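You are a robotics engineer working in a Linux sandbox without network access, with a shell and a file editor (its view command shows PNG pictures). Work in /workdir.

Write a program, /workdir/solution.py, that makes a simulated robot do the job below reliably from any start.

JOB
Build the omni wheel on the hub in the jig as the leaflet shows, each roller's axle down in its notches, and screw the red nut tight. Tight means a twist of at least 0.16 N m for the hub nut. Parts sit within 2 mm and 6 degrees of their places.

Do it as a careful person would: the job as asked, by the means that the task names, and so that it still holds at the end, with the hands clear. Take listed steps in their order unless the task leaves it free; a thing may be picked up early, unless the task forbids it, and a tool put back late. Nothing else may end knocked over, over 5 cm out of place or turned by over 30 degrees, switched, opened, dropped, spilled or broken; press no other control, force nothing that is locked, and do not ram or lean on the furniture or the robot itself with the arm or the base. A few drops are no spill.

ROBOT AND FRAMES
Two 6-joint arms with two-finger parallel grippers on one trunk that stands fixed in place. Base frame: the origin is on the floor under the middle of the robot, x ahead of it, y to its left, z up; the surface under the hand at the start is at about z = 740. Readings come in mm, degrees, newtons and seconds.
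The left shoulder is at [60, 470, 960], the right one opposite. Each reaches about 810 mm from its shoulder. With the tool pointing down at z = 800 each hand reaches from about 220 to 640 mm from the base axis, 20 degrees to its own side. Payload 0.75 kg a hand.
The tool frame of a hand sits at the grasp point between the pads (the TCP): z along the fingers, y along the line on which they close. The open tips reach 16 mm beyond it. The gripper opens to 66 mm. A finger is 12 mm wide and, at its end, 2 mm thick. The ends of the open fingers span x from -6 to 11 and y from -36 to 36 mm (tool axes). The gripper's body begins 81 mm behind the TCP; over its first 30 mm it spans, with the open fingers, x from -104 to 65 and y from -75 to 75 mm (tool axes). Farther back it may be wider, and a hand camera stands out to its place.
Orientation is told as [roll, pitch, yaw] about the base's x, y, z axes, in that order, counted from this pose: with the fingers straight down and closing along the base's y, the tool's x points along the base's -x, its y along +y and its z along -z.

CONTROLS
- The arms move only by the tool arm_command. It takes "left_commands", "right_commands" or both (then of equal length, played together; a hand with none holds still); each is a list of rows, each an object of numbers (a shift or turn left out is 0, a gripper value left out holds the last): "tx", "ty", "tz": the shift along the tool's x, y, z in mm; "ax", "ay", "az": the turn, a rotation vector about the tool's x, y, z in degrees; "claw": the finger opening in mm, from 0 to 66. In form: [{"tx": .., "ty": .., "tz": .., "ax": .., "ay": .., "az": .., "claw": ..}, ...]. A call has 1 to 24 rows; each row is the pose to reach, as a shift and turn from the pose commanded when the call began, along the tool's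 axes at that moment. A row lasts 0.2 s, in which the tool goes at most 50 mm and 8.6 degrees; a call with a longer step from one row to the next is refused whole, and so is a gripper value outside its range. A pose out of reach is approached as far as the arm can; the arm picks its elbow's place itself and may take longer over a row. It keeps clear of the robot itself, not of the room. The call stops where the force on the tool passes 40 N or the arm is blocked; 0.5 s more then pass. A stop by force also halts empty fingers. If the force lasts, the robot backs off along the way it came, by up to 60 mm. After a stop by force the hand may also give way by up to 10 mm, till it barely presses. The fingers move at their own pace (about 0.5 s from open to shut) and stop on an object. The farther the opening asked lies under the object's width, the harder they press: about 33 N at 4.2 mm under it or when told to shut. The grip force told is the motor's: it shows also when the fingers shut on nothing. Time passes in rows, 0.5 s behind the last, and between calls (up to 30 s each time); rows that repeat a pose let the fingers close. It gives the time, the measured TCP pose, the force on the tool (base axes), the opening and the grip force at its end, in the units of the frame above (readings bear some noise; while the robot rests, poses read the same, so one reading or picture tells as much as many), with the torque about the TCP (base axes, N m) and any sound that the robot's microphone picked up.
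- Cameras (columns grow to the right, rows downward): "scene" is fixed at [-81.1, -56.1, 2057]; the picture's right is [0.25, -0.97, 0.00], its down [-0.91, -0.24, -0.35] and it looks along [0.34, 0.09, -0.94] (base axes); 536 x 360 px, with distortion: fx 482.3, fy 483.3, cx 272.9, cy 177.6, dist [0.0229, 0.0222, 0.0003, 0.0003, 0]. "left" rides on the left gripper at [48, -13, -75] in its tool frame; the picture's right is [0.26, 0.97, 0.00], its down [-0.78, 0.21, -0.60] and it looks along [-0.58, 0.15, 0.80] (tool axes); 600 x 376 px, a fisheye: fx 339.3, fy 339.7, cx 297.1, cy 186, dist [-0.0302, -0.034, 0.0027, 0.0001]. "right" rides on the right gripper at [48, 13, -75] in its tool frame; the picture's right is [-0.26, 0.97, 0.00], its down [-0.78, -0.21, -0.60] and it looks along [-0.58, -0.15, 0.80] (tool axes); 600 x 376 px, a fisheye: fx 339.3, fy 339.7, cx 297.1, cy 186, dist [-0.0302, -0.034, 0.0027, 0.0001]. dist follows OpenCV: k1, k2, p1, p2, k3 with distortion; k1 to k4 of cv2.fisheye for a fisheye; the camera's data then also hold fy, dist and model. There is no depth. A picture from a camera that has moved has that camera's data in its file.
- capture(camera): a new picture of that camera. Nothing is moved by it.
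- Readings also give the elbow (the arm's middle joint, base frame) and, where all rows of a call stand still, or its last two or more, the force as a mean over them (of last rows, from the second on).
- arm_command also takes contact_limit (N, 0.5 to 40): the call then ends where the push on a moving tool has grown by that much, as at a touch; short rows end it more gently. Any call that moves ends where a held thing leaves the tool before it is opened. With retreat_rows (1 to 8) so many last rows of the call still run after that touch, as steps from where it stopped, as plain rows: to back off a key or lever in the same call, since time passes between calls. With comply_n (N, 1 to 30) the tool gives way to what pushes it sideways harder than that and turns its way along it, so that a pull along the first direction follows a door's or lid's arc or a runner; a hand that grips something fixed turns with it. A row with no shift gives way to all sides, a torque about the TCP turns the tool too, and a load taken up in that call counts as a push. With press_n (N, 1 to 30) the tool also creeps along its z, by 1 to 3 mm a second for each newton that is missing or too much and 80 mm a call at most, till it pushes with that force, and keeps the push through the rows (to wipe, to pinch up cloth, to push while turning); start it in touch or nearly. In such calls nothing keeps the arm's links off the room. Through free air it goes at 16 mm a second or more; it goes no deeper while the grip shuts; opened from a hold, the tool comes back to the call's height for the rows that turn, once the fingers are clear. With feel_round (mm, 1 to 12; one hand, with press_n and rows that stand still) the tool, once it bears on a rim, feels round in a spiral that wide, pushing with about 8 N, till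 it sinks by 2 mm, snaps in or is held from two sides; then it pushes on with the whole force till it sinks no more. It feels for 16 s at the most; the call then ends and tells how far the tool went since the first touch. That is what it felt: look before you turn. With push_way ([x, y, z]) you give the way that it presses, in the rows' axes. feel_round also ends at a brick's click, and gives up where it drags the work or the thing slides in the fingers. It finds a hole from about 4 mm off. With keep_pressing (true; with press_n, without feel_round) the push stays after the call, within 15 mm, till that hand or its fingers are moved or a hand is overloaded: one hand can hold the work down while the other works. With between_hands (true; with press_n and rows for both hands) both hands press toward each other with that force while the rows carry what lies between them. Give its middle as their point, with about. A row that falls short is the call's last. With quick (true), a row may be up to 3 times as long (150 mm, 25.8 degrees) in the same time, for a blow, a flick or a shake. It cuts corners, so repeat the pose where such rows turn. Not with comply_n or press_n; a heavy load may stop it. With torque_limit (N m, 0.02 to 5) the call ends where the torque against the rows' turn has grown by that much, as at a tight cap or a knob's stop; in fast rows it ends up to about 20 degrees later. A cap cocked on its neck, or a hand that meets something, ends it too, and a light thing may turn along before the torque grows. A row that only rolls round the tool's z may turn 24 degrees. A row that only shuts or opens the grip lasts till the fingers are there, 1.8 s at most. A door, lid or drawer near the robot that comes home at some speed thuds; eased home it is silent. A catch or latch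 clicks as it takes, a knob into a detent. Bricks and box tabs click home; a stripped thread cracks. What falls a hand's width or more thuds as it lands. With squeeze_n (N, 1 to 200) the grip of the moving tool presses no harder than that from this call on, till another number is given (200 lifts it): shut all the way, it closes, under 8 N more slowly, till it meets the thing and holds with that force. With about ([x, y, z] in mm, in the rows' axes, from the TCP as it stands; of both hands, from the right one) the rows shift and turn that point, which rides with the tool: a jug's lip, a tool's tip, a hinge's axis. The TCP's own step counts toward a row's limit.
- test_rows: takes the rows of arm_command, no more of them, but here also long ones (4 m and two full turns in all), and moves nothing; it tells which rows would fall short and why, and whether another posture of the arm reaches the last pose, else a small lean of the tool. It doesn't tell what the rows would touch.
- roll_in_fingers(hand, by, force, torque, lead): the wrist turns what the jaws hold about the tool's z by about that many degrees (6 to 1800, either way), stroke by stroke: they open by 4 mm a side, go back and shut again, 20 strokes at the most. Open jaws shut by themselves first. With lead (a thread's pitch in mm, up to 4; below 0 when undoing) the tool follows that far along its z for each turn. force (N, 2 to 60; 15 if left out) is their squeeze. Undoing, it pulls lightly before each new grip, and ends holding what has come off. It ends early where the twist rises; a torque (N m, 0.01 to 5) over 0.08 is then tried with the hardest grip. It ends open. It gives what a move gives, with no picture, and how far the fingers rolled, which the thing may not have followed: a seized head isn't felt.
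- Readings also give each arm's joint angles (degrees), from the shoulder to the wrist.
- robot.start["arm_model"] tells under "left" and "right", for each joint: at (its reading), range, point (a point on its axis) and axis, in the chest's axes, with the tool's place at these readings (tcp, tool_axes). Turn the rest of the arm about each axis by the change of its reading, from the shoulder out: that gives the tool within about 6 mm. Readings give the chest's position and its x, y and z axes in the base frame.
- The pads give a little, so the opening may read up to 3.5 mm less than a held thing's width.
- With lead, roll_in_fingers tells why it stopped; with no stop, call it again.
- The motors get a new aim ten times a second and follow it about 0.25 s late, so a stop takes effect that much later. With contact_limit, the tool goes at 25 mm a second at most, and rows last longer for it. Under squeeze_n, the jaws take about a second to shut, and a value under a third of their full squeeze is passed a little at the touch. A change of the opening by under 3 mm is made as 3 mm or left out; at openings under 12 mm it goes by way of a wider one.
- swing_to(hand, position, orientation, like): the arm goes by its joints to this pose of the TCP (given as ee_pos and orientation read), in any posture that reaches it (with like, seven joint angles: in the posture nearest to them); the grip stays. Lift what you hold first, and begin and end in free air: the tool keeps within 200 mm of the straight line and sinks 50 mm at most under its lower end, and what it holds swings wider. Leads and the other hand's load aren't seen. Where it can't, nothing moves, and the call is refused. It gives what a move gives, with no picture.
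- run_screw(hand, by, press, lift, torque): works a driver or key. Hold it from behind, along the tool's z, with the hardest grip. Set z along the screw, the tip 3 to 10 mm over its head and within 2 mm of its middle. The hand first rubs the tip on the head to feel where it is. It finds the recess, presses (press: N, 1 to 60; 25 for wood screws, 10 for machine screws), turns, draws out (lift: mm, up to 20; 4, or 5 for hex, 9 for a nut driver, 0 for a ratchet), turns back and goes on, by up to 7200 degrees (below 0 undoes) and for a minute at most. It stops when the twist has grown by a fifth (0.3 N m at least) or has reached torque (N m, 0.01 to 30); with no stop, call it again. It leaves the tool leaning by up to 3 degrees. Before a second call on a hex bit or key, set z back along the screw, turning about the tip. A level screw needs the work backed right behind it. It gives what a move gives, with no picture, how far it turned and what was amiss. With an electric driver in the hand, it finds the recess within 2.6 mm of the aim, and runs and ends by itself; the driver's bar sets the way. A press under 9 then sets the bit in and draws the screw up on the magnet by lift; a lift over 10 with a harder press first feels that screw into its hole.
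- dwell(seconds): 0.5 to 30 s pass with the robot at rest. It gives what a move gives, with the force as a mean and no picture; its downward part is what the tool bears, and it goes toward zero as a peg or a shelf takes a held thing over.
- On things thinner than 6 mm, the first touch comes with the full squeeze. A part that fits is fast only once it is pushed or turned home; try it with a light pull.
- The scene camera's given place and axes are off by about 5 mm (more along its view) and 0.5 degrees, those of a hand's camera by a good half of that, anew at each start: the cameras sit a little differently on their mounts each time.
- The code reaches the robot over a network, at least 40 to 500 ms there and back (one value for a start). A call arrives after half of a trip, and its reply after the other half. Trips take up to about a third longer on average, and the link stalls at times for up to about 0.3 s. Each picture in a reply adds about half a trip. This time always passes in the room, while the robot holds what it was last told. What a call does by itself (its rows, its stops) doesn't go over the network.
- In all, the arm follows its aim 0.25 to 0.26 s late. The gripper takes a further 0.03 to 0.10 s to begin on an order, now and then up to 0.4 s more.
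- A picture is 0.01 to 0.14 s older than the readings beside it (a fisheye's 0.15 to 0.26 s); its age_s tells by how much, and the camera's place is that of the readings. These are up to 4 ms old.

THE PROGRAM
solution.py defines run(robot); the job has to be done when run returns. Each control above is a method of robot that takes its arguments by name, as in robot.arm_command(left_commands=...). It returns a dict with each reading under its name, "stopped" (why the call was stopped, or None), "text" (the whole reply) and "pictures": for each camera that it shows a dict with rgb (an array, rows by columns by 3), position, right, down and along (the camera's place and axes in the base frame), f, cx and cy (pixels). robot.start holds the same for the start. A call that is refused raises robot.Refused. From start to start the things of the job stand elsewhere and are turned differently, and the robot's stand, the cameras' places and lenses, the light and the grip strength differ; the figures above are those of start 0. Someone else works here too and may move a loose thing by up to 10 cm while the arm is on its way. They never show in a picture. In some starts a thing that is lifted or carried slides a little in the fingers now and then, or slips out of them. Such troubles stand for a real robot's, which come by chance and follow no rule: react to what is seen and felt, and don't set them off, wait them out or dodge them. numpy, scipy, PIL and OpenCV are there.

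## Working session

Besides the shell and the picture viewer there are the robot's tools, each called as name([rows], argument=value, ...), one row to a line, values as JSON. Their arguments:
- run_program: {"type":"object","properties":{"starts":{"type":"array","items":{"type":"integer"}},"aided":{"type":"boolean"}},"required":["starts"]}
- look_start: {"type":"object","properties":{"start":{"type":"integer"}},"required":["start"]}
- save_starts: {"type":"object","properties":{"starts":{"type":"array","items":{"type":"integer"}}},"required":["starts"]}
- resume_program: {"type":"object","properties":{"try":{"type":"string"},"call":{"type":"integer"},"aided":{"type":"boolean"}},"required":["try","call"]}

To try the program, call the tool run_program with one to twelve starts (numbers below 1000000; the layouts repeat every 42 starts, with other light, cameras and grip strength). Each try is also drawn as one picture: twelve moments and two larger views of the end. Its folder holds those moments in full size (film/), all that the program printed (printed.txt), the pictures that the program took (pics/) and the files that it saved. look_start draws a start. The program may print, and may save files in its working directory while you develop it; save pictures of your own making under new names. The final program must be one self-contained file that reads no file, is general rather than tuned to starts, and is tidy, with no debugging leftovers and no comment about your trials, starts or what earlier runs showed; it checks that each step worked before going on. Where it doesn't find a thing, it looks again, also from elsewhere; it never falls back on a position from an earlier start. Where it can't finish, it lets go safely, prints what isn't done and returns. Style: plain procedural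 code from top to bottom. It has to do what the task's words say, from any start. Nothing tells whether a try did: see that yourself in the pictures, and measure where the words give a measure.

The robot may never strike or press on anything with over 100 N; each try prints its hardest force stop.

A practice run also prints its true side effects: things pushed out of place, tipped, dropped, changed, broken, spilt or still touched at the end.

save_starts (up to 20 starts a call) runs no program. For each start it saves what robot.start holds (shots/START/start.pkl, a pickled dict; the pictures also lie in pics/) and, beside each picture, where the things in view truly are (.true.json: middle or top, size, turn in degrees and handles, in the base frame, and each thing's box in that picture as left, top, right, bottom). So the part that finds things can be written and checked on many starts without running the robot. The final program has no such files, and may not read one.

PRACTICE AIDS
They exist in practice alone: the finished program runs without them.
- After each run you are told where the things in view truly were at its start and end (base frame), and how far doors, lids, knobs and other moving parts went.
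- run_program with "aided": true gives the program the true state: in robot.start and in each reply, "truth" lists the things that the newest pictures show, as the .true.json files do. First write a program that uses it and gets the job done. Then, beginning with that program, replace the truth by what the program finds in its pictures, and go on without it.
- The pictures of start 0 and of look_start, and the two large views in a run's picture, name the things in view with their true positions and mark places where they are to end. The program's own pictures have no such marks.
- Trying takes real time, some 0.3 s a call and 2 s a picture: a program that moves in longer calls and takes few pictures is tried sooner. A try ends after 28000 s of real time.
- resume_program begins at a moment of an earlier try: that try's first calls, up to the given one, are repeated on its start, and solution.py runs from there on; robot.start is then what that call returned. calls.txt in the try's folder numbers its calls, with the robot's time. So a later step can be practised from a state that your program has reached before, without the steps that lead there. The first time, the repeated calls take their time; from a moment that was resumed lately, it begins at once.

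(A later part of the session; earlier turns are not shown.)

run_program(starts=[88,90,92,93,96,97,101,102,109,112,113,114], aided=true)

```text
start 88: the program ran to its end; ended at 1010 s after 685 calls; force stops 0; side effects: none; picture: runs/037_start88/film.png
truly, at the start (base frame, mm): notched plate middle [325.0, -338.0, 747.0], turned -77.0 degrees; star plate middle [480.0, -360.0, 748.0], turned 0.0 degrees; rubber roller middle [417.0, -17.0, 761.0], turned -78.0 degrees; rubber roller middle [339.0, -210.0, 752.0], turned -53.0 degrees; rubber roller middle [565.0, -257.0, 752.0], turned -76.0 degrees; rubber roller middle [281.0, -138.0, 752.0], turned 177.0 degrees; rubber roller middle [565.0, -139.0, 752.0], turned -15.0 degrees; rubber roller middle [482.0, 134.0, 752.0], turned -146.0 degrees; rubber roller middle [386.0, 132.0, 752.0], turned 83.0 degrees; rubber roller middle [579.0, -10.0, 752.0], turned -6.0 degrees; hub nut middle [340.0, -93.0, 747.0], turned -124.0 degrees; parts board middle [409.0, 24.0, 746.0], turned -90.0 degrees; wheel hub middle [440.0, -170.0, 782.0], turned -90.0 degrees
truly, at the end (base frame, mm): notched plate middle [440.0, -170.0, 779.0], turned -92.0 degrees; star plate middle [440.0, -170.0, 795.0], turned -1.0 degrees; rubber roller middle [390.0, -169.0, 784.0], turned -2.0 degrees; rubber roller middle [404.0, -204.0, 784.0], turned -137.0 degrees; rubber roller middle [476.0, -136.0, 784.0], turned -137.0 degrees; rubber roller middle [439.0, -219.0, 784.0], turned 88.0 degrees; rubber roller middle [474.0, -206.0, 784.0], turned -47.0 degrees; rubber roller middle [441.0, -120.0, 784.0], turned -91.0 degrees; rubber roller middle [405.0, -134.0, 784.0], turned -47.0 degrees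; rubber roller middle [489.0, -172.0, 784.0], turned 178.0 degrees; hub nut middle [440.0, -170.0, 812.0], turned -26.0 degrees; red lead middle [393.0, -615.0, 743.0]; black lead middle [389.0, -720.0, 743.0]; red plug middle [487.0, -591.0, 746.0], turned -90.0 degrees; red plug middle [487.0, -639.0, 746.0], turned -90.0 degrees; black plug middle [487.0, -696.0, 746.0], turned -90.0 degrees
ck 1 call 18 t 48
ck 2 call 72 t 115
ck 3 call 108 t 156
ck 4 call 166 t 233
ck 5 call 205 t 288
ck 6 call 250 t 347
ck 7 call 325 t 450
ck 8 call 372 t 499
ck 9 call 418 t 548
ck 10 call 465 t 600
ck 11 call 513 t 660
ck 12 call 682 t 996
ck 13 call 685 t 1010

start 90: the program ran to its end; ended at 1105 s after 784 calls; force stops 0; side effects: none; picture: runs/037_start90/film.png
truly, at the start (base frame, mm): notched plate middle [398.0, -59.0, 747.0], turned -168.0 degrees; star plate middle [570.0, -114.0, 748.0], turned -9.0 degrees; rubber roller middle [527.0, 191.0, 752.0], turned -101.0 degrees; rubber roller middle [540.0, 393.0, 752.0], turned 141.0 degrees; rubber roller middle [396.0, 70.0, 752.0], turned -72.0 degrees; rubber roller middle [413.0, 175.0, 752.0], turned 36.0 degrees; rubber roller middle [590.0, 120.0, 752.0], turned 97.0 degrees; rubber roller middle [430.0, 407.0, 752.0], turned -166.0 degrees; rubber roller middle [601.0, 35.0, 752.0], turned 3.0 degrees; rubber roller middle [601.0, 296.0, 761.0], turned 141.0 degrees; hub nut middle [333.0, 136.0, 747.0], turned 23.0 degrees; wheel hub middle [490.0, 130.0, 782.0], turned -90.0 degrees; red lead middle [443.0, -315.0, 743.0]; parts board middle [474.0, 283.0, 746.0], turned -93.0 degrees; red plug middle [536.0, -291.0, 746.0], turned -90.0 degrees; red plug middle [536.0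, -339.0, 746.0], turned -90.0 degrees
truly, at the end (base frame, mm): notched plate middle [490.0, 130.0, 779.0], turned 178.0 degrees; star plate middle [490.0, 130.0, 795.0], turned -92.0 degrees; rubber roller middle [523.0, 93.0, 784.0], turned 133.0 degrees; rubber roller middle [456.0, 167.0, 784.0], turned 133.0 degrees; rubber roller middle [453.0, 97.0, 784.0], turned -138.0 degrees; rubber roller middle [526.0, 164.0, 784.0], turned 42.0 degrees; rubber roller middle [539.0, 128.0, 784.0], turned -2.0 degrees; rubber roller middle [492.0, 180.0, 784.0], turned -92.0 degrees; rubber roller middle [488.0, 81.0, 784.0], turned -92.0 degrees; rubber roller middle [440.0, 133.0, 784.0], turned 177.0 degrees; hub nut middle [490.0, 130.0, 812.0], turned 144.0 degrees; black lead middle [438.0, -420.0, 743.0]
ck 1 call 18 t 45
ck 2 call 63 t 103
ck 3 call 122 t 176
ck 4 call 161 t 217
ck 5 call 220 t 294
ck 6 call 256 t 332
ck 7 call 320 t 405
ck 8 call 354 t 439
ck 9 call 390 t 477
ck 10 call 436 t 519
ck 11 call 601 t 761
ck 12 call 782 t 1097
ck 13 call 784 t 1105

start 92: the program ran to its end; ended at 970 s after 632 calls; force stops 0; side effects: none; picture: runs/037_start92/film.png
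truly, at the start (base frame, mm): notched plate middle [287.0, -245.0, 747.0], turned 32.0 degrees; star plate middle [489.0, -96.0, 748.0], turned -155.0 degrees; rubber roller middle [366.0, 195.0, 761.0], turned 24.0 degrees; rubber roller middle [530.0, 160.0, 752.0], turned 175.0 degrees; rubber roller middle [461.0, 244.0, 761.0], turned -73.0 degrees; rubber roller middle [362.0, 364.0, 752.0], turned 84.0 degrees; rubber roller middle [297.0, 102.0, 752.0], turned 143.0 degrees; rubber roller middle [209.0, 95.0, 752.0], turned 153.0 degrees; rubber roller middle [543.0, 219.0, 752.0], turned 6.0 degrees; rubber roller middle [448.0, 361.0, 752.0], turned 54.0 degrees; hub nut middle [467.0, 110.0, 747.0], turned -173.0 degrees; wheel hub middle [390.0, 80.0, 782.0], turned -90.0 degrees; parts board middle [364.0, 239.0, 746.0], turned -88.0 degrees; red plug middle [437.0, -341.0, 746.0], turned -90.0 degrees; leaflet middle [689.0, 153.0, 873.0], turned -88.0 degrees; red lead middle [343.0, -365.0, 743.0]
truly, at the end (base frame, mm): notched plate middle [390.0, 80.0, 779.0], turned 179.0 degrees; star plate middle [390.0, 80.0, 795.0], turned -91.0 degrees; rubber roller middle [354.0, 46.0, 784.0], turned 44.0 degrees; rubber roller middle [355.0, 117.0, 784.0], turned 134.0 degrees; rubber roller middle [388.0, 31.0, 784.0], turned -91.0 degrees; rubber roller middle [424.0, 44.0, 784.0], turned -46.0 degrees; rubber roller middle [391.0, 130.0, 784.0], turned -91.0 degrees; rubber roller middle [425.0, 115.0, 784.0], turned 44.0 degrees; rubber roller middle [439.0, 80.0, 784.0], turned -1.0 degrees; rubber roller middle [340.0, 82.0, 784.0], turned -1.0 degrees; hub nut middle [390.0, 80.0, 812.0], turned -107.0 degrees; black lead middle [338.0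, -470.0, 743.0]; black plug middle [437.0, -494.0, 746.0], turned -90.0 degrees; red lead middle [343.0, -365.0, 743.0]; black plug middle [437.0, -446.0, 746.0], turned -90.0 degrees; red plug middle [437.0, -389.0, 746.0], turned -90.0 degrees
ck 1 call 18 t 49
ck 2 call 64 t 114
ck 3 call 109 t 175
ck 4 call 145 t 219
ck 5 call 184 t 269
ck 6 call 220 t 309
ck 7 call 258 t 349
ck 8 call 291 t 385
ck 9 call 330 t 427
ck 10 call 395 t 540
ck 11 call 447 t 613
ck 12 call 630 t 961
ck 13 call 632 t 970

start 93: the program ran to its end; ended at 1339 s after 922 calls; force stops 0; side effects: none; picture: runs/037_start93/film.png
truly, at the start (base frame, mm): notched plate middle [376.0, -243.0, 747.0], turned -118.0 degrees; star plate middle [549.0, -228.0, 748.0], turned 18.0 degrees; rubber roller middle [378.0, -89.0, 752.0], turned 143.0 degrees; rubber roller middle [636.0, 29.0, 752.0], turned -84.0 degrees; rubber roller middle [466.0, 68.0, 752.0], turned 88.0 degrees; rubber roller middle [422.0, 267.0, 752.0], turned 147.0 degrees; rubber roller middle [445.0, -128.0, 752.0], turned -3.0 degrees; rubber roller middle [621.0, 3.0, 752.0], turned 24.0 degrees; rubber roller middle [641.0, 266.0, 752.0], turned 129.0 degrees; rubber roller middle [335.0, 131.0, 752.0], turned 56.0 degrees; hub nut middle [399.0, -5.0, 747.0], turned 151.0 degrees; wheel hub middle [490.0, -20.0, 782.0], turned -90.0 degrees; parts board middle [515.0, 144.0, 746.0], turned -91.0 degrees; red lead middle [443.0, -465.0, 743.0]
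truly, at the end (base frame, mm): notched plate middle [490.0, -20.0, 779.0], turned 176.0 degrees; star plate middle [490.0, -20.0, 795.0], turned -4.0 degrees; rubber roller middle [540.0, -23.0, 784.0], turned -4.0 degrees; rubber roller middle [440.0, -16.0, 784.0], turned 176.0 degrees; rubber roller middle [452.0, -52.0, 784.0], turned 41.0 degrees; rubber roller middle [457.0, 18.0, 784.0], turned 132.0 degrees; rubber roller middle [486.0, -69.0, 784.0], turned -94.0 degrees; rubber roller middle [522.0, -58.0, 784.0], turned 131.0 degrees; rubber roller middle [492.0, 30.0, 784.0], turned 86.0 degrees; rubber roller middle [527.0, 13.0, 784.0], turned 41.0 degrees; hub nut middle [490.0, -20.0, 812.0], turned -162.0 degrees; black lead middle [438.0, -570.0, 743.0]; red lead middle [443.0, -465.0, 743.0]
ck 1 call 18 t 46
ck 2 call 156 t 308
ck 3 call 193 t 355
ck 4 call 229 t 393
ck 5 call 299 t 489
ck 6 call 348 t 537
ck 7 call 390 t 579
ck 8 call 431 t 633
ck 9 call 466 t 679
ck 10 call 537 t 770
ck 11 call 613 t 870
ck 12 call 920 t 1331
ck 13 call 922 t 1339

start 96: the program ran to its end; ended at 1197 s after 639 calls; force stops 0; side effects: none; picture: runs/037_start96/film.png
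truly, at the start (base frame, mm): notched plate middle [364.0, -190.0, 747.0], turned 15.0 degrees; star plate middle [557.0, -165.0, 748.0], turned -6.0 degrees; rubber roller middle [525.0, 177.0, 753.0], turned -5.0 degrees; rubber roller middle [598.0, 136.0, 752.0], turned -93.0 degrees; rubber roller middle [312.0, 276.0, 752.0], turned -63.0 degrees; rubber roller middle [427.0, 360.0, 752.0], turned -93.0 degrees; rubber roller middle [648.0, 195.0, 752.0], turned 172.0 degrees; rubber roller middle [365.0, 61.0, 752.0], turned -153.0 degrees; rubber roller middle [534.0, 352.0, 752.0], turned -174.0 degrees; rubber roller middle [400.0, -25.0, 752.0], turned -134.0 degrees; hub nut middle [468.0, -48.0, 747.0], turned 128.0 degrees; parts board middle [480.0, 255.0, 746.0], turned -90.0 degrees; wheel hub middle [490.0, 80.0, 782.0], turned -90.0 degrees
truly, at the end (base frame, mm): notched plate middle [490.0, 80.0, 779.0], turned -93.0 degrees; star plate middle [490.0, 80.0, 795.0], turned 87.0 degrees; rubber roller middle [487.0, 31.0, 784.0], turned 87.0 degrees; rubber roller middle [540.0, 78.0, 784.0], turned 177.0 degrees; rubber roller middle [457.0, 118.0, 784.0], turned -48.0 degrees; rubber roller middle [440.0, 83.0, 784.0], turned 177.0 degrees; rubber roller middle [453.0, 48.0, 784.0], turned -138.0 degrees; rubber roller middle [527.0, 113.0, 784.0], turned -138.0 degrees; rubber roller middle [493.0, 130.0, 784.0], turned -93.0 degrees; rubber roller middle [524.0, 44.0, 784.0], turned -48.0 degrees; hub nut middle [490.0, 80.0, 812.0], turned -168.0 degrees; black lead middle [438.0, -470.0, 743.0]; red lead middle [443.0, -365.0, 743.0]
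ck 1 call 18 t 53
ck 2 call 63 t 135
ck 3 call 102 t 204
ck 4 call 137 t 258
ck 5 call 171 t 311
ck 6 call 208 t 370
ck 7 call 245 t 430
ck 8 call 280 t 484
ck 9 call 316 t 536
ck 10 call 351 t 588
ck 11 call 395 t 676
ck 12 call 637 t 1187
ck 13 call 639 t 1197

start 97: the program ran to its end; ended at 1346 s after 812 calls; force stops 0; side effects: none; picture: runs/037_start97/film.png
truly, at the start (base frame, mm): notched plate middle [439.0, -192.0, 747.0], turned 169.0 degrees; star plate middle [599.0, -180.0, 748.0], turned 177.0 degrees; rubber roller middle [501.0, 359.0, 752.0], turned 164.0 degrees; rubber roller middle [581.0, -10.0, 752.0], turned -114.0 degrees; rubber roller middle [632.0, 174.0, 752.0], turned -171.0 degrees; rubber roller middle [351.0, 303.0, 752.0], turned 172.0 degrees; rubber roller middle [426.0, 9.0, 752.0], turned 116.0 degrees; rubber roller middle [446.0, 126.0, 752.0], turned 49.0 degrees; rubber roller middle [571.0, 222.0, 761.0], turned 93.0 degrees; rubber roller middle [644.0, 54.0, 752.0], turned 166.0 degrees; hub nut middle [419.0, 365.0, 747.0], turned -169.0 degrees; parts board middle [530.0, 255.0, 746.0], turned -90.0 degrees; wheel hub middle [540.0, 80.0, 782.0], turned -90.0 degrees
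truly, at the end (base frame, mm): notched plate middle [540.0, 80.0, 779.0], turned 91.0 degrees; star plate middle [540.0, 80.0, 795.0], turned -89.0 degrees; rubber roller middle [505.0, 45.0, 784.0], turned 46.0 degrees; rubber roller middle [540.0, 130.0, 784.0], turned -89.0 degrees; rubber roller middle [590.0, 82.0, 784.0], turned -179.0 degrees; rubber roller middle [504.0, 114.0, 784.0], turned -44.0 degrees; rubber roller middle [540.0, 31.0, 784.0], turned 91.0 degrees; rubber roller middle [490.0, 80.0, 784.0], turned 1.0 degrees; rubber roller middle [575.0, 116.0, 784.0], turned 46.0 degrees; rubber roller middle [576.0, 46.0, 784.0], turned -44.0 degrees; hub nut middle [540.0, 80.0, 812.0], turned 144.0 degrees; black lead middle [488.0, -470.0, 743.0]
ck 1 call 18 t 48
ck 2 call 101 t 204
ck 3 call 162 t 294
ck 4 call 200 t 347
ck 5 call 237 t 398
ck 6 call 274 t 442
ck 7 call 318 t 499
ck 8 call 361 t 548
ck 9 call 418 t 622
ck 10 call 458 t 682
ck 11 call 513 t 796
ck 12 call 810 t 1336
ck 13 call 812 t 1346

start 101: the program ran to its end; ended at 1496 s after 880 calls; force stops 0; side effects: none; picture: runs/037_start101/film.png
truly, at the start (base frame, mm): notched plate middle [385.0, -229.0, 747.0], turned -22.0 degrees; star plate middle [559.0, -179.0, 748.0], turned 54.0 degrees; rubber roller middle [369.0, -59.0, 752.0], turned 14.0 degrees; rubber roller middle [322.0, -95.0, 752.0], turned 3.0 degrees; rubber roller middle [313.0, 146.0, 752.0], turned 111.0 degrees; rubber roller middle [567.0, -5.0, 752.0], turned 157.0 degrees; rubber roller middle [306.0, -14.0, 752.0], turned -94.0 degrees; rubber roller middle [358.0, 12.0, 752.0], turned -100.0 degrees; rubber roller middle [437.0, 57.0, 752.0], turned -157.0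 degrees; rubber roller middle [343.0, 198.0, 752.0], turned -11.0 degrees; hub nut middle [312.0, 204.0, 747.0], turned 63.0 degrees; wheel hub middle [490.0, -20.0, 782.0], turned -90.0 degrees; parts board middle [490.0, 183.0, 746.0], turned -101.0 degrees
truly, at the end (base frame, mm): notched plate middle [490.0, -20.0, 779.0], turned -93.0 degrees; star plate middle [490.0, -20.0, 795.0], turned 87.0 degrees; rubber roller middle [523.0, -58.0, 784.0], turned -48.0 degrees; rubber roller middle [540.0, -23.0, 784.0], turned -3.0 degrees; rubber roller middle [527.0, 13.0, 784.0], turned -138.0 degrees; rubber roller middle [453.0, -54.0, 784.0], turned 42.0 degrees; rubber roller middle [488.0, -70.0, 784.0], turned -93.0 degrees; rubber roller middle [494.0, 29.0, 784.0], turned -93.0 degrees; rubber roller middle [440.0, -17.0, 784.0], turned 176.0 degrees; rubber roller middle [457.0, 17.0, 784.0], turned 132.0 degrees; hub nut middle [490.0, -20.0, 812.0], turned 174.0 degrees; black lead middle [438.0, -570.0, 743.0]; red lead middle [443.0, -465.0, 743.0]; black plug middle [537.0, -594.0, 746.0], turned -90.0 degrees; black plug middle [537.0, -546.0, 746.0], turned -90.0 degrees
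ck 1 call 18 t 49
ck 2 call 121 t 237
ck 3 call 183 t 341
ck 4 call 223 t 392
ck 5 call 266 t 457
ck 6 call 351 t 576
ck 7 call 392 t 635
ck 8 call 438 t 706
ck 9 call 489 t 788
ck 10 call 532 t 860
ck 11 call 573 t 917
ck 12 call 878 t 1488
ck 13 call 880 t 1496

start 102: the program ran to its end; ended at 1029 s after 735 calls; force stops 0; side effects: none; picture: runs/037_start102/film.png
truly, at the start (base frame, mm): notched plate middle [262.0, -247.0, 747.0], turned 108.0 degrees; star plate middle [437.0, -224.0, 748.0], turned 27.0 degrees; rubber roller middle [427.0, 96.0, 752.0], turned -115.0 degrees; rubber roller middle [469.0, -44.0, 752.0], turned -150.0 degrees; rubber roller middle [406.0, -57.0, 752.0], turned -143.0 degrees; rubber roller middle [271.0, 296.0, 752.0], turned -119.0 degrees; rubber roller middle [297.0, 53.0, 752.0], turned -72.0 degrees; rubber roller middle [303.0, 106.0, 752.0], turned -109.0 degrees; rubber roller middle [330.0, 171.0, 761.0], turned -21.0 degrees; rubber roller middle [521.0, 177.0, 755.0], turned -115.0 degrees; hub nut middle [344.0, -108.0, 747.0], turned 145.0 degrees; wheel hub middle [390.0, 30.0, 782.0], turned -90.0 degrees; parts board middle [380.0, 205.0, 746.0], turned -90.0 degrees; red plug middle [436.0, -391.0, 746.0], turned -90.0 degrees; red lead middle [343.0, -415.0, 743.0]; red plug middle [436.0, -439.0, 746.0], turned -90.0 degrees
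truly, at the end (base frame, mm): notched plate middle [390.0, 30.0, 779.0], turned -1.0 degrees; star plate middle [390.0, 30.0, 795.0], turned 90.0 degrees; rubber roller middle [355.0, 65.0, 784.0], turned 134.0 degrees; rubber roller middle [389.0, -20.0, 784.0], turned 89.0 degrees; rubber roller middle [354.0, -5.0, 784.0], turned -136.0 degrees; rubber roller middle [340.0, 30.0, 784.0], turned 179.0 degrees; rubber roller middle [390.0, 79.0, 784.0], turned -91.0 degrees; rubber roller middle [440.0, 29.0, 784.0], turned -1.0 degrees; rubber roller middle [426.0, 64.0, 784.0], turned 44.0 degrees; rubber roller middle [424.0, -6.0, 784.0], turned 134.0 degrees; hub nut middle [390.0, 30.0, 812.0], turned 148.0 degrees; black lead middle [338.0, -520.0, 743.0]; red lead middle [343.0, -415.0, 743.0]; black plug middle [437.0, -544.0, 746.0], turned -90.0 degrees; black plug middle [437.0, -496.0, 746.0], turned -90.0 degrees; red plug middle [436.0, -439.0, 746.0], turned -90.0 degrees
ck 1 call 18 t 46
ck 2 call 63 t 102
ck 3 call 141 t 256
ck 4 call 179 t 302
ck 5 call 237 t 378
ck 6 call 270 t 409
ck 7 call 307 t 442
ck 8 call 377 t 509
ck 9 call 435 t 566
ck 10 call 498 t 648
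ck 11 call 565 t 716
ck 12 call 733 t 1021
ck 13 call 735 t 1029

start 109: the program ran to its end; ended at 1193 s after 704 calls; force stops 0; side effects: none; picture: runs/037_start109/film.png
truly, at the start (base frame, mm): notched plate middle [357.0, -240.0, 747.0], turned -80.0 degrees; star plate middle [510.0, -302.0, 748.0], turned 91.0 degrees; rubber roller middle [535.0, 14.0, 754.0], turned 8.0 degrees; rubber roller middle [320.0, 33.0, 761.0], turned -164.0 degrees; rubber roller middle [276.0, 229.0, 752.0], turned -84.0 degrees; rubber roller middle [473.0, 218.0, 752.0], turned 48.0 degrees; rubber roller middle [266.0, -41.0, 752.0], turned 101.0 degrees; rubber roller middle [525.0, -105.0, 752.0], turned -167.0 degrees; rubber roller middle [523.0, -44.0, 752.0], turned -31.0 degrees; rubber roller middle [509.0, -173.0, 752.0], turned 40.0 degrees; hub nut middle [327.0, -106.0, 747.0], turned -3.0 degrees; wheel hub middle [440.0, -70.0, 782.0], turned -90.0 degrees; parts board middle [429.0, 89.0, 746.0], turned -88.0 degrees; leaflet middle [739.0, -49.0, 873.0], turned -81.0 degrees; red plug middle [486.0, -491.0, 746.0], turned -90.0 degrees; red lead middle [393.0, -515.0, 743.0]
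truly, at the end (base frame, mm): notched plate middle [440.0, -70.0, 779.0], turned -91.0 degrees; star plate middle [440.0, -70.0, 795.0], turned 89.0 degrees; rubber roller middle [476.0, -37.0, 784.0], turned -136.0 degrees; rubber roller middle [389.0, -70.0, 784.0], turned 179.0 degrees; rubber roller middle [474.0, -107.0, 784.0], turned -47.0 degrees; rubber roller middle [440.0, -21.0, 784.0], turned 89.0 degrees; rubber roller middle [405.0, -35.0, 784.0], turned 134.0 degrees; rubber roller middle [438.0, -120.0, 784.0], turned -91.0 degrees; rubber roller middle [489.0, -72.0, 784.0], turned -1.0 degrees; rubber roller middle [403.0, -104.0, 784.0], turned -137.0 degrees; hub nut middle [440.0, -70.0, 812.0], turned 97.0 degrees; black lead middle [388.0, -620.0, 743.0]; red lead middle [393.0, -515.0, 743.0]; black plug middle [487.0, -596.0, 746.0], turned -90.0 degrees; red plug middle [486.0, -539.0, 746.0], turned -90.0 degrees; black plug middle [487.0, -644.0, 746.0], turned -90.0 degrees
ck 1 call 18 t 50
ck 2 call 65 t 135
ck 3 call 130 t 230
ck 4 call 179 t 297
ck 5 call 236 t 373
ck 6 call 276 t 444
ck 7 call 334 t 523
ck 8 call 390 t 597
ck 9 call 426 t 642
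ck 10 call 498 t 780
ck 11 call 539 t 838
ck 12 call 701 t 1177
ck 13 call 704 t 1193

start 112: the program ran to its end; ended at 1208 s after 785 calls; force stops 0; side effects: none; picture: runs/037_start112/film.png
truly, at the start (base frame, mm): notched plate middle [405.0, -195.0, 747.0], turned -90.0 degrees; star plate middle [579.0, -158.0, 748.0], turned 26.0 degrees; rubber roller middle [446.0, -95.0, 752.0], turned -27.0 degrees; rubber roller middle [328.0, -104.0, 752.0], turned -108.0 degrees; rubber roller middle [536.0, 263.0, 752.0], turned 43.0 degrees; rubber roller middle [591.0, 272.0, 752.0], turned -118.0 degrees; rubber roller middle [548.0, 122.0, 761.0], turned 144.0 degrees; rubber roller middle [399.0, 43.0, 752.0], turned 23.0 degrees; rubber roller middle [469.0, 265.0, 752.0], turned -114.0 degrees; rubber roller middle [401.0, 216.0, 761.0], turned 74.0 degrees; hub nut middle [315.0, -8.0, 747.0], turned 145.0 degrees; wheel hub middle [490.0, -20.0, 782.0], turned -90.0 degrees; parts board middle [480.0, 155.0, 746.0], turned -90.0 degrees
truly, at the end (base frame, mm): notched plate middle [490.0, -20.0, 779.0], turned -1.0 degrees; star plate middle [490.0, -20.0, 795.0], turned -1.0 degrees; rubber roller middle [455.0, -55.0, 784.0], turned 44.0 degrees; rubber roller middle [524.0, -56.0, 784.0], turned -45.0 degrees; rubber roller middle [456.0, 16.0, 784.0], turned -46.0 degrees; rubber roller middle [491.0, 30.0, 784.0], turned -91.0 degrees; rubber roller middle [539.0, -21.0, 784.0], turned 179.0 degrees; rubber roller middle [490.0, -70.0, 784.0], turned -91.0 degrees; rubber roller middle [440.0, -19.0, 784.0], turned 179.0 degrees; rubber roller middle [526.0, 14.0, 784.0], turned 44.0 degrees; hub nut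 middle [490.0, -20.0, 812.0], turned 124.0 degrees; black lead middle [438.0, -570.0, 743.0]; red lead middle [443.0, -465.0, 743.0]; black plug middle [537.0, -594.0, 746.0], turned -90.0 degrees; black plug middle [537.0, -546.0, 746.0], turned -90.0 degrees
ck 1 call 18 t 49
ck 2 call 63 t 115
ck 3 call 103 t 171
ck 4 call 135 t 212
ck 5 call 171 t 261
ck 6 call 224 t 331
ck 7 call 263 t 383
ck 8 call 325 t 455
ck 9 call 366 t 513
ck 10 call 436 t 613
ck 11 call 481 t 675
ck 12 call 783 t 1199
ck 13 call 785 t 1208

start 113: the program ran to its end; ended at 1118 s after 754 calls; force stops 0; side effects: none; picture: runs/037_start113/film.png
truly, at the start (base frame, mm): notched plate middle [375.0, -128.0, 747.0], turned -159.0 degrees; star plate middle [553.0, -125.0, 748.0], turned -4.0 degrees; rubber roller middle [372.0, 347.0, 752.0], turned -32.0 degrees; rubber roller middle [295.0, 183.0, 752.0], turned 6.0 degrees; rubber roller middle [450.0, 214.0, 761.0], turned -144.0 degrees; rubber roller middle [517.0, -15.0, 752.0], turned 168.0 degrees; rubber roller middle [539.0, 363.0, 752.0], turned 134.0 degrees; rubber roller middle [313.0, 310.0, 752.0], turned -134.0 degrees; rubber roller middle [618.0, 170.0, 761.0], turned 72.0 degrees; rubber roller middle [566.0, 174.0, 761.0], turned 115.0 degrees; hub nut middle [625.0, 95.0, 747.0], turned 164.0 degrees; wheel hub middle [490.0, 80.0, 782.0], turned -90.0 degrees; parts board middle [510.0, 219.0, 746.0], turned -98.0 degrees; red lead middle [443.0, -365.0, 743.0]; leaflet middle [766.0, 67.0, 873.0], turned -90.0 degrees
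truly, at the end (base frame, mm): notched plate middle [490.0, 80.0, 779.0], turned -179.0 degrees; star plate middle [490.0, 80.0, 795.0], turned 2.0 degrees; rubber roller middle [489.0, 130.0, 784.0], turned -89.0 degrees; rubber roller middle [525.0, 46.0, 784.0], turned 136.0 degrees; rubber roller middle [440.0, 79.0, 784.0], turned -179.0 degrees; rubber roller middle [490.0, 31.0, 784.0], turned 91.0 degrees; rubber roller middle [455.0, 45.0, 784.0], turned 46.0 degrees; rubber roller middle [454.0, 114.0, 784.0], turned -44.0 degrees; rubber roller middle [539.0, 81.0, 784.0], turned 2.0 degrees; rubber roller middle [524.0, 116.0, 784.0], turned 46.0 degrees; hub nut middle [490.0, 80.0, 812.0], turned -129.0 degrees; black lead middle [438.0, -470.0, 743.0]; red lead middle [443.0, -365.0, 743.0]
ck 1 call 18 t 46
ck 2 call 66 t 122
ck 3 call 110 t 168
ck 4 call 143 t 203
ck 5 call 179 t 251
ck 6 call 217 t 302
ck 7 call 252 t 341
ck 8 call 288 t 382
ck 9 call 341 t 439
ck 10 call 379 t 485
ck 11 call 464 t 622
ck 12 call 752 t 1109
ck 13 call 754 t 1118

start 114: the program ran to its end; ended at 1331 s after 817 calls; force stops 0; side effects: none; picture: runs/037_start114/film.png
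truly, at the start (base frame, mm): notched plate middle [382.0, -282.0, 747.0], turned -105.0 degrees; star plate middle [560.0, -283.0, 748.0], turned 55.0 degrees; rubber roller middle [441.0, 97.0, 755.0], turned -1.0 degrees; rubber roller middle [308.0, 204.0, 752.0], turned -137.0 degrees; rubber roller middle [459.0, -158.0, 752.0], turned 161.0 degrees; rubber roller middle [404.0, -117.0, 752.0], turned -146.0 degrees; rubber roller middle [425.0, 72.0, 752.0], turned -9.0 degrees; rubber roller middle [630.0, 62.0, 752.0], turned 166.0 degrees; rubber roller middle [668.0, 250.0, 752.0], turned -74.0 degrees; rubber roller middle [617.0, -41.0, 752.0], turned -110.0 degrees; hub nut middle [334.0, -136.0, 747.0], turned -16.0 degrees; wheel hub middle [490.0, -20.0, 782.0], turned -90.0 degrees; parts board middle [479.0, 177.0, 746.0], turned -89.0 degrees
truly, at the end (base frame, mm): notched plate middle [490.0, -20.0, 779.0], turned -1.0 degrees; star plate middle [490.0, -20.0, 795.0], turned 90.0 degrees; rubber roller middle [540.0, -22.0, 784.0], turned -1.0 degrees; rubber roller middle [491.0, 29.0, 784.0], turned -91.0 degrees; rubber roller middle [440.0, -20.0, 784.0], turned 179.0 degrees; rubber roller middle [489.0, -71.0, 784.0], turned 89.0 degrees; rubber roller middle [524.0, -57.0, 784.0], turned -45.0 degrees; rubber roller middle [455.0, 15.0, 784.0], turned 134.0 degrees; rubber roller middle [525.0, 14.0, 784.0], turned -135.0 degrees; rubber roller middle [455.0, -55.0, 784.0], turned 44.0 degrees; hub nut middle [490.0, -20.0, 812.0], turned 50.0 degrees; black lead middle [438.0, -570.0, 743.0]; red lead middle [443.0, -465.0, 743.0]
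ck 1 call 18 t 49
ck 2 call 77 t 152
ck 3 call 114 t 204
ck 4 call 192 t 325
ck 5 call 285 t 477
ck 6 call 320 t 518
ck 7 call 368 t 580
ck 8 call 401 t 619
ck 9 call 443 t 692
ck 10 call 488 t 750
ck 11 call 530 t 804
ck 12 call 815 t 1323
ck 13 call 817 t 1331
```

```bash
cd /workdir && ls && wc -l src/*.py && python3 rep.py '037*' 2>&1 | head -60
```

```text
body.py
dv.py
e1.py
e10.py
e11.py
e12.py
e13.py
e14.py
e15.py
e16.py
e17.py
e18.py
e19.py
e2.py
e20.py
e21.py
e22.py
e23.py
e24.py
e25.py
e26.py
e27.py
e28.py
e29.py
e3.py
e30.py
e31.py
e32.py
e33.py
e34.py
e35.py
e36.py
e4.py
e40.py
e41.py
e42.py
e43.py
e5.py
e6.py
e7.py
e8.py
e9.py
ed.py
errs.pkl
extra.py
extra_base.py
kin.py
lib0.py
mk.py
mkdb.py
mont.py
pics
r41.npy
r42.npy
rep.py
runs
shots
solution.py
src
src_015
src_022
src_026
src_031
start0
stats.py
t1.py
t2.py
t3.py
t4.py
t5.py
t6.py
v
vis0.py
x1.py
x2.py
x3.py
  148 src/a_geom.py
  187 src/b_parts.py
  195 src/c_vision.py
  117 src/d_survey.py
  213 src/e_motion.py
  142 src/f_plan.py
  259 src/g_look.py
  257 src/h_handle.py
   97 src/i_nut.py
  117 src/j_job.py
   77 src/z_dev.py
 1809 total
037_start101 |1 18:fetch_from 34:take-F 50:take-F 69:put_down |2 140:put_down |3 |4 |5 302:short6.8 306:hover-F 306:seat_roller-F 306:put_down |6 |7 |8 445:take-F |9 491:take-F 493:examine-F |10 |11 |12 |13 strokes 22
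037_start102 |1 18:fetch_from |2 80:!!the held thing left the tool [] 81:take-F 83:examine-F 85:seek_on_wh 85:?-F 87:seek_on_wh 87:?-F 89:seek_on_wh 95:take-F 98:examine-F |3 |4 |5 |6 |7 347:short6.2 |8 |9 450:put_down |10 547:plate_is_down-F 547:press_plat |11 |12 |13 strokes 10
037_start109 |1 18:fetch_from |2 79:put_down |3 |4 214:short6.6 |5 |6 289:put_down |7 336:take-F |8 |9 445:put_down |10 |11 |12 |13 strokes 9
037_start112 |1 18:fetch_from |2 |3 |4 |5 |6 |7 |8 |9 381:put_down 431:short4.8 |10 |11 |12 |13 strokes 22
037_start113 |1 18:fetch_from |2 |3 |4 |5 |6 |7 |8 |9 |10 390:examine-F 408:put_down |11 713:!!None [] |12 |13 strokes 18
037_start114 |1 18:fetch_from |2 |3 131:take-F 146:put_down |4 207:take-F 223:take-F 238:put_down |5 |6 |7 |8 438:short4.5 |9 |10 |11 785:!!the held thing left the tool [] |12 |13 strokes 22
037_start88 |1 18:fetch_from |2 |3 |4 |5 |6 269:put_down |7 |8 |9 |10 |11 |12 |13 strokes 10
037_start90 |1 18:fetch_from |2 78:put_down |3 |4 175:put_down |5 |6 273:put_down |7 |8 |9 |10 458:put_down 501:!!None [] 503:seat_plate-F 503:put_down 550:seat_plate-F 550:put_down |11 |12 |13 strokes 10
037_start92 |1 18:fetch_from |2 |3 |4 |5 |6 |7 |8 |9 333:examine-F 339:examine-F 341:seek_on_wh 341:?-F 343:seek_on_wh 343:?-F 345:seek_on_wh 345:?-F |10 |11 |12 |13 strokes 11
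037_start93 |1 18:fetch_from 26:take-F 34:take-F 37:take-F 53:take-F 69:!!None [] 73:put_down 85:take-F 104:put_down |2 |3 |4 245:put_down |5 |6 |7 |8 |9 493:seat_roller-F 493:put_down |10 563:!!the held thing left the tool [] 564:seat_plate-F 566:examine-F |11 |12 |13 strokes 21
037_start96 |1 18:fetch_from |2 |3 |4 |5 |6 |7 |8 |9 |10 |11 |12 |13 strokes 16
037_start97 |1 18:fetch_from 38:put_down 54:take-F 56:examine-F |2 115:put_down |3 |4 |5 |6 |7 |8 |9 |10 |11 |12 |13 strokes 22
```

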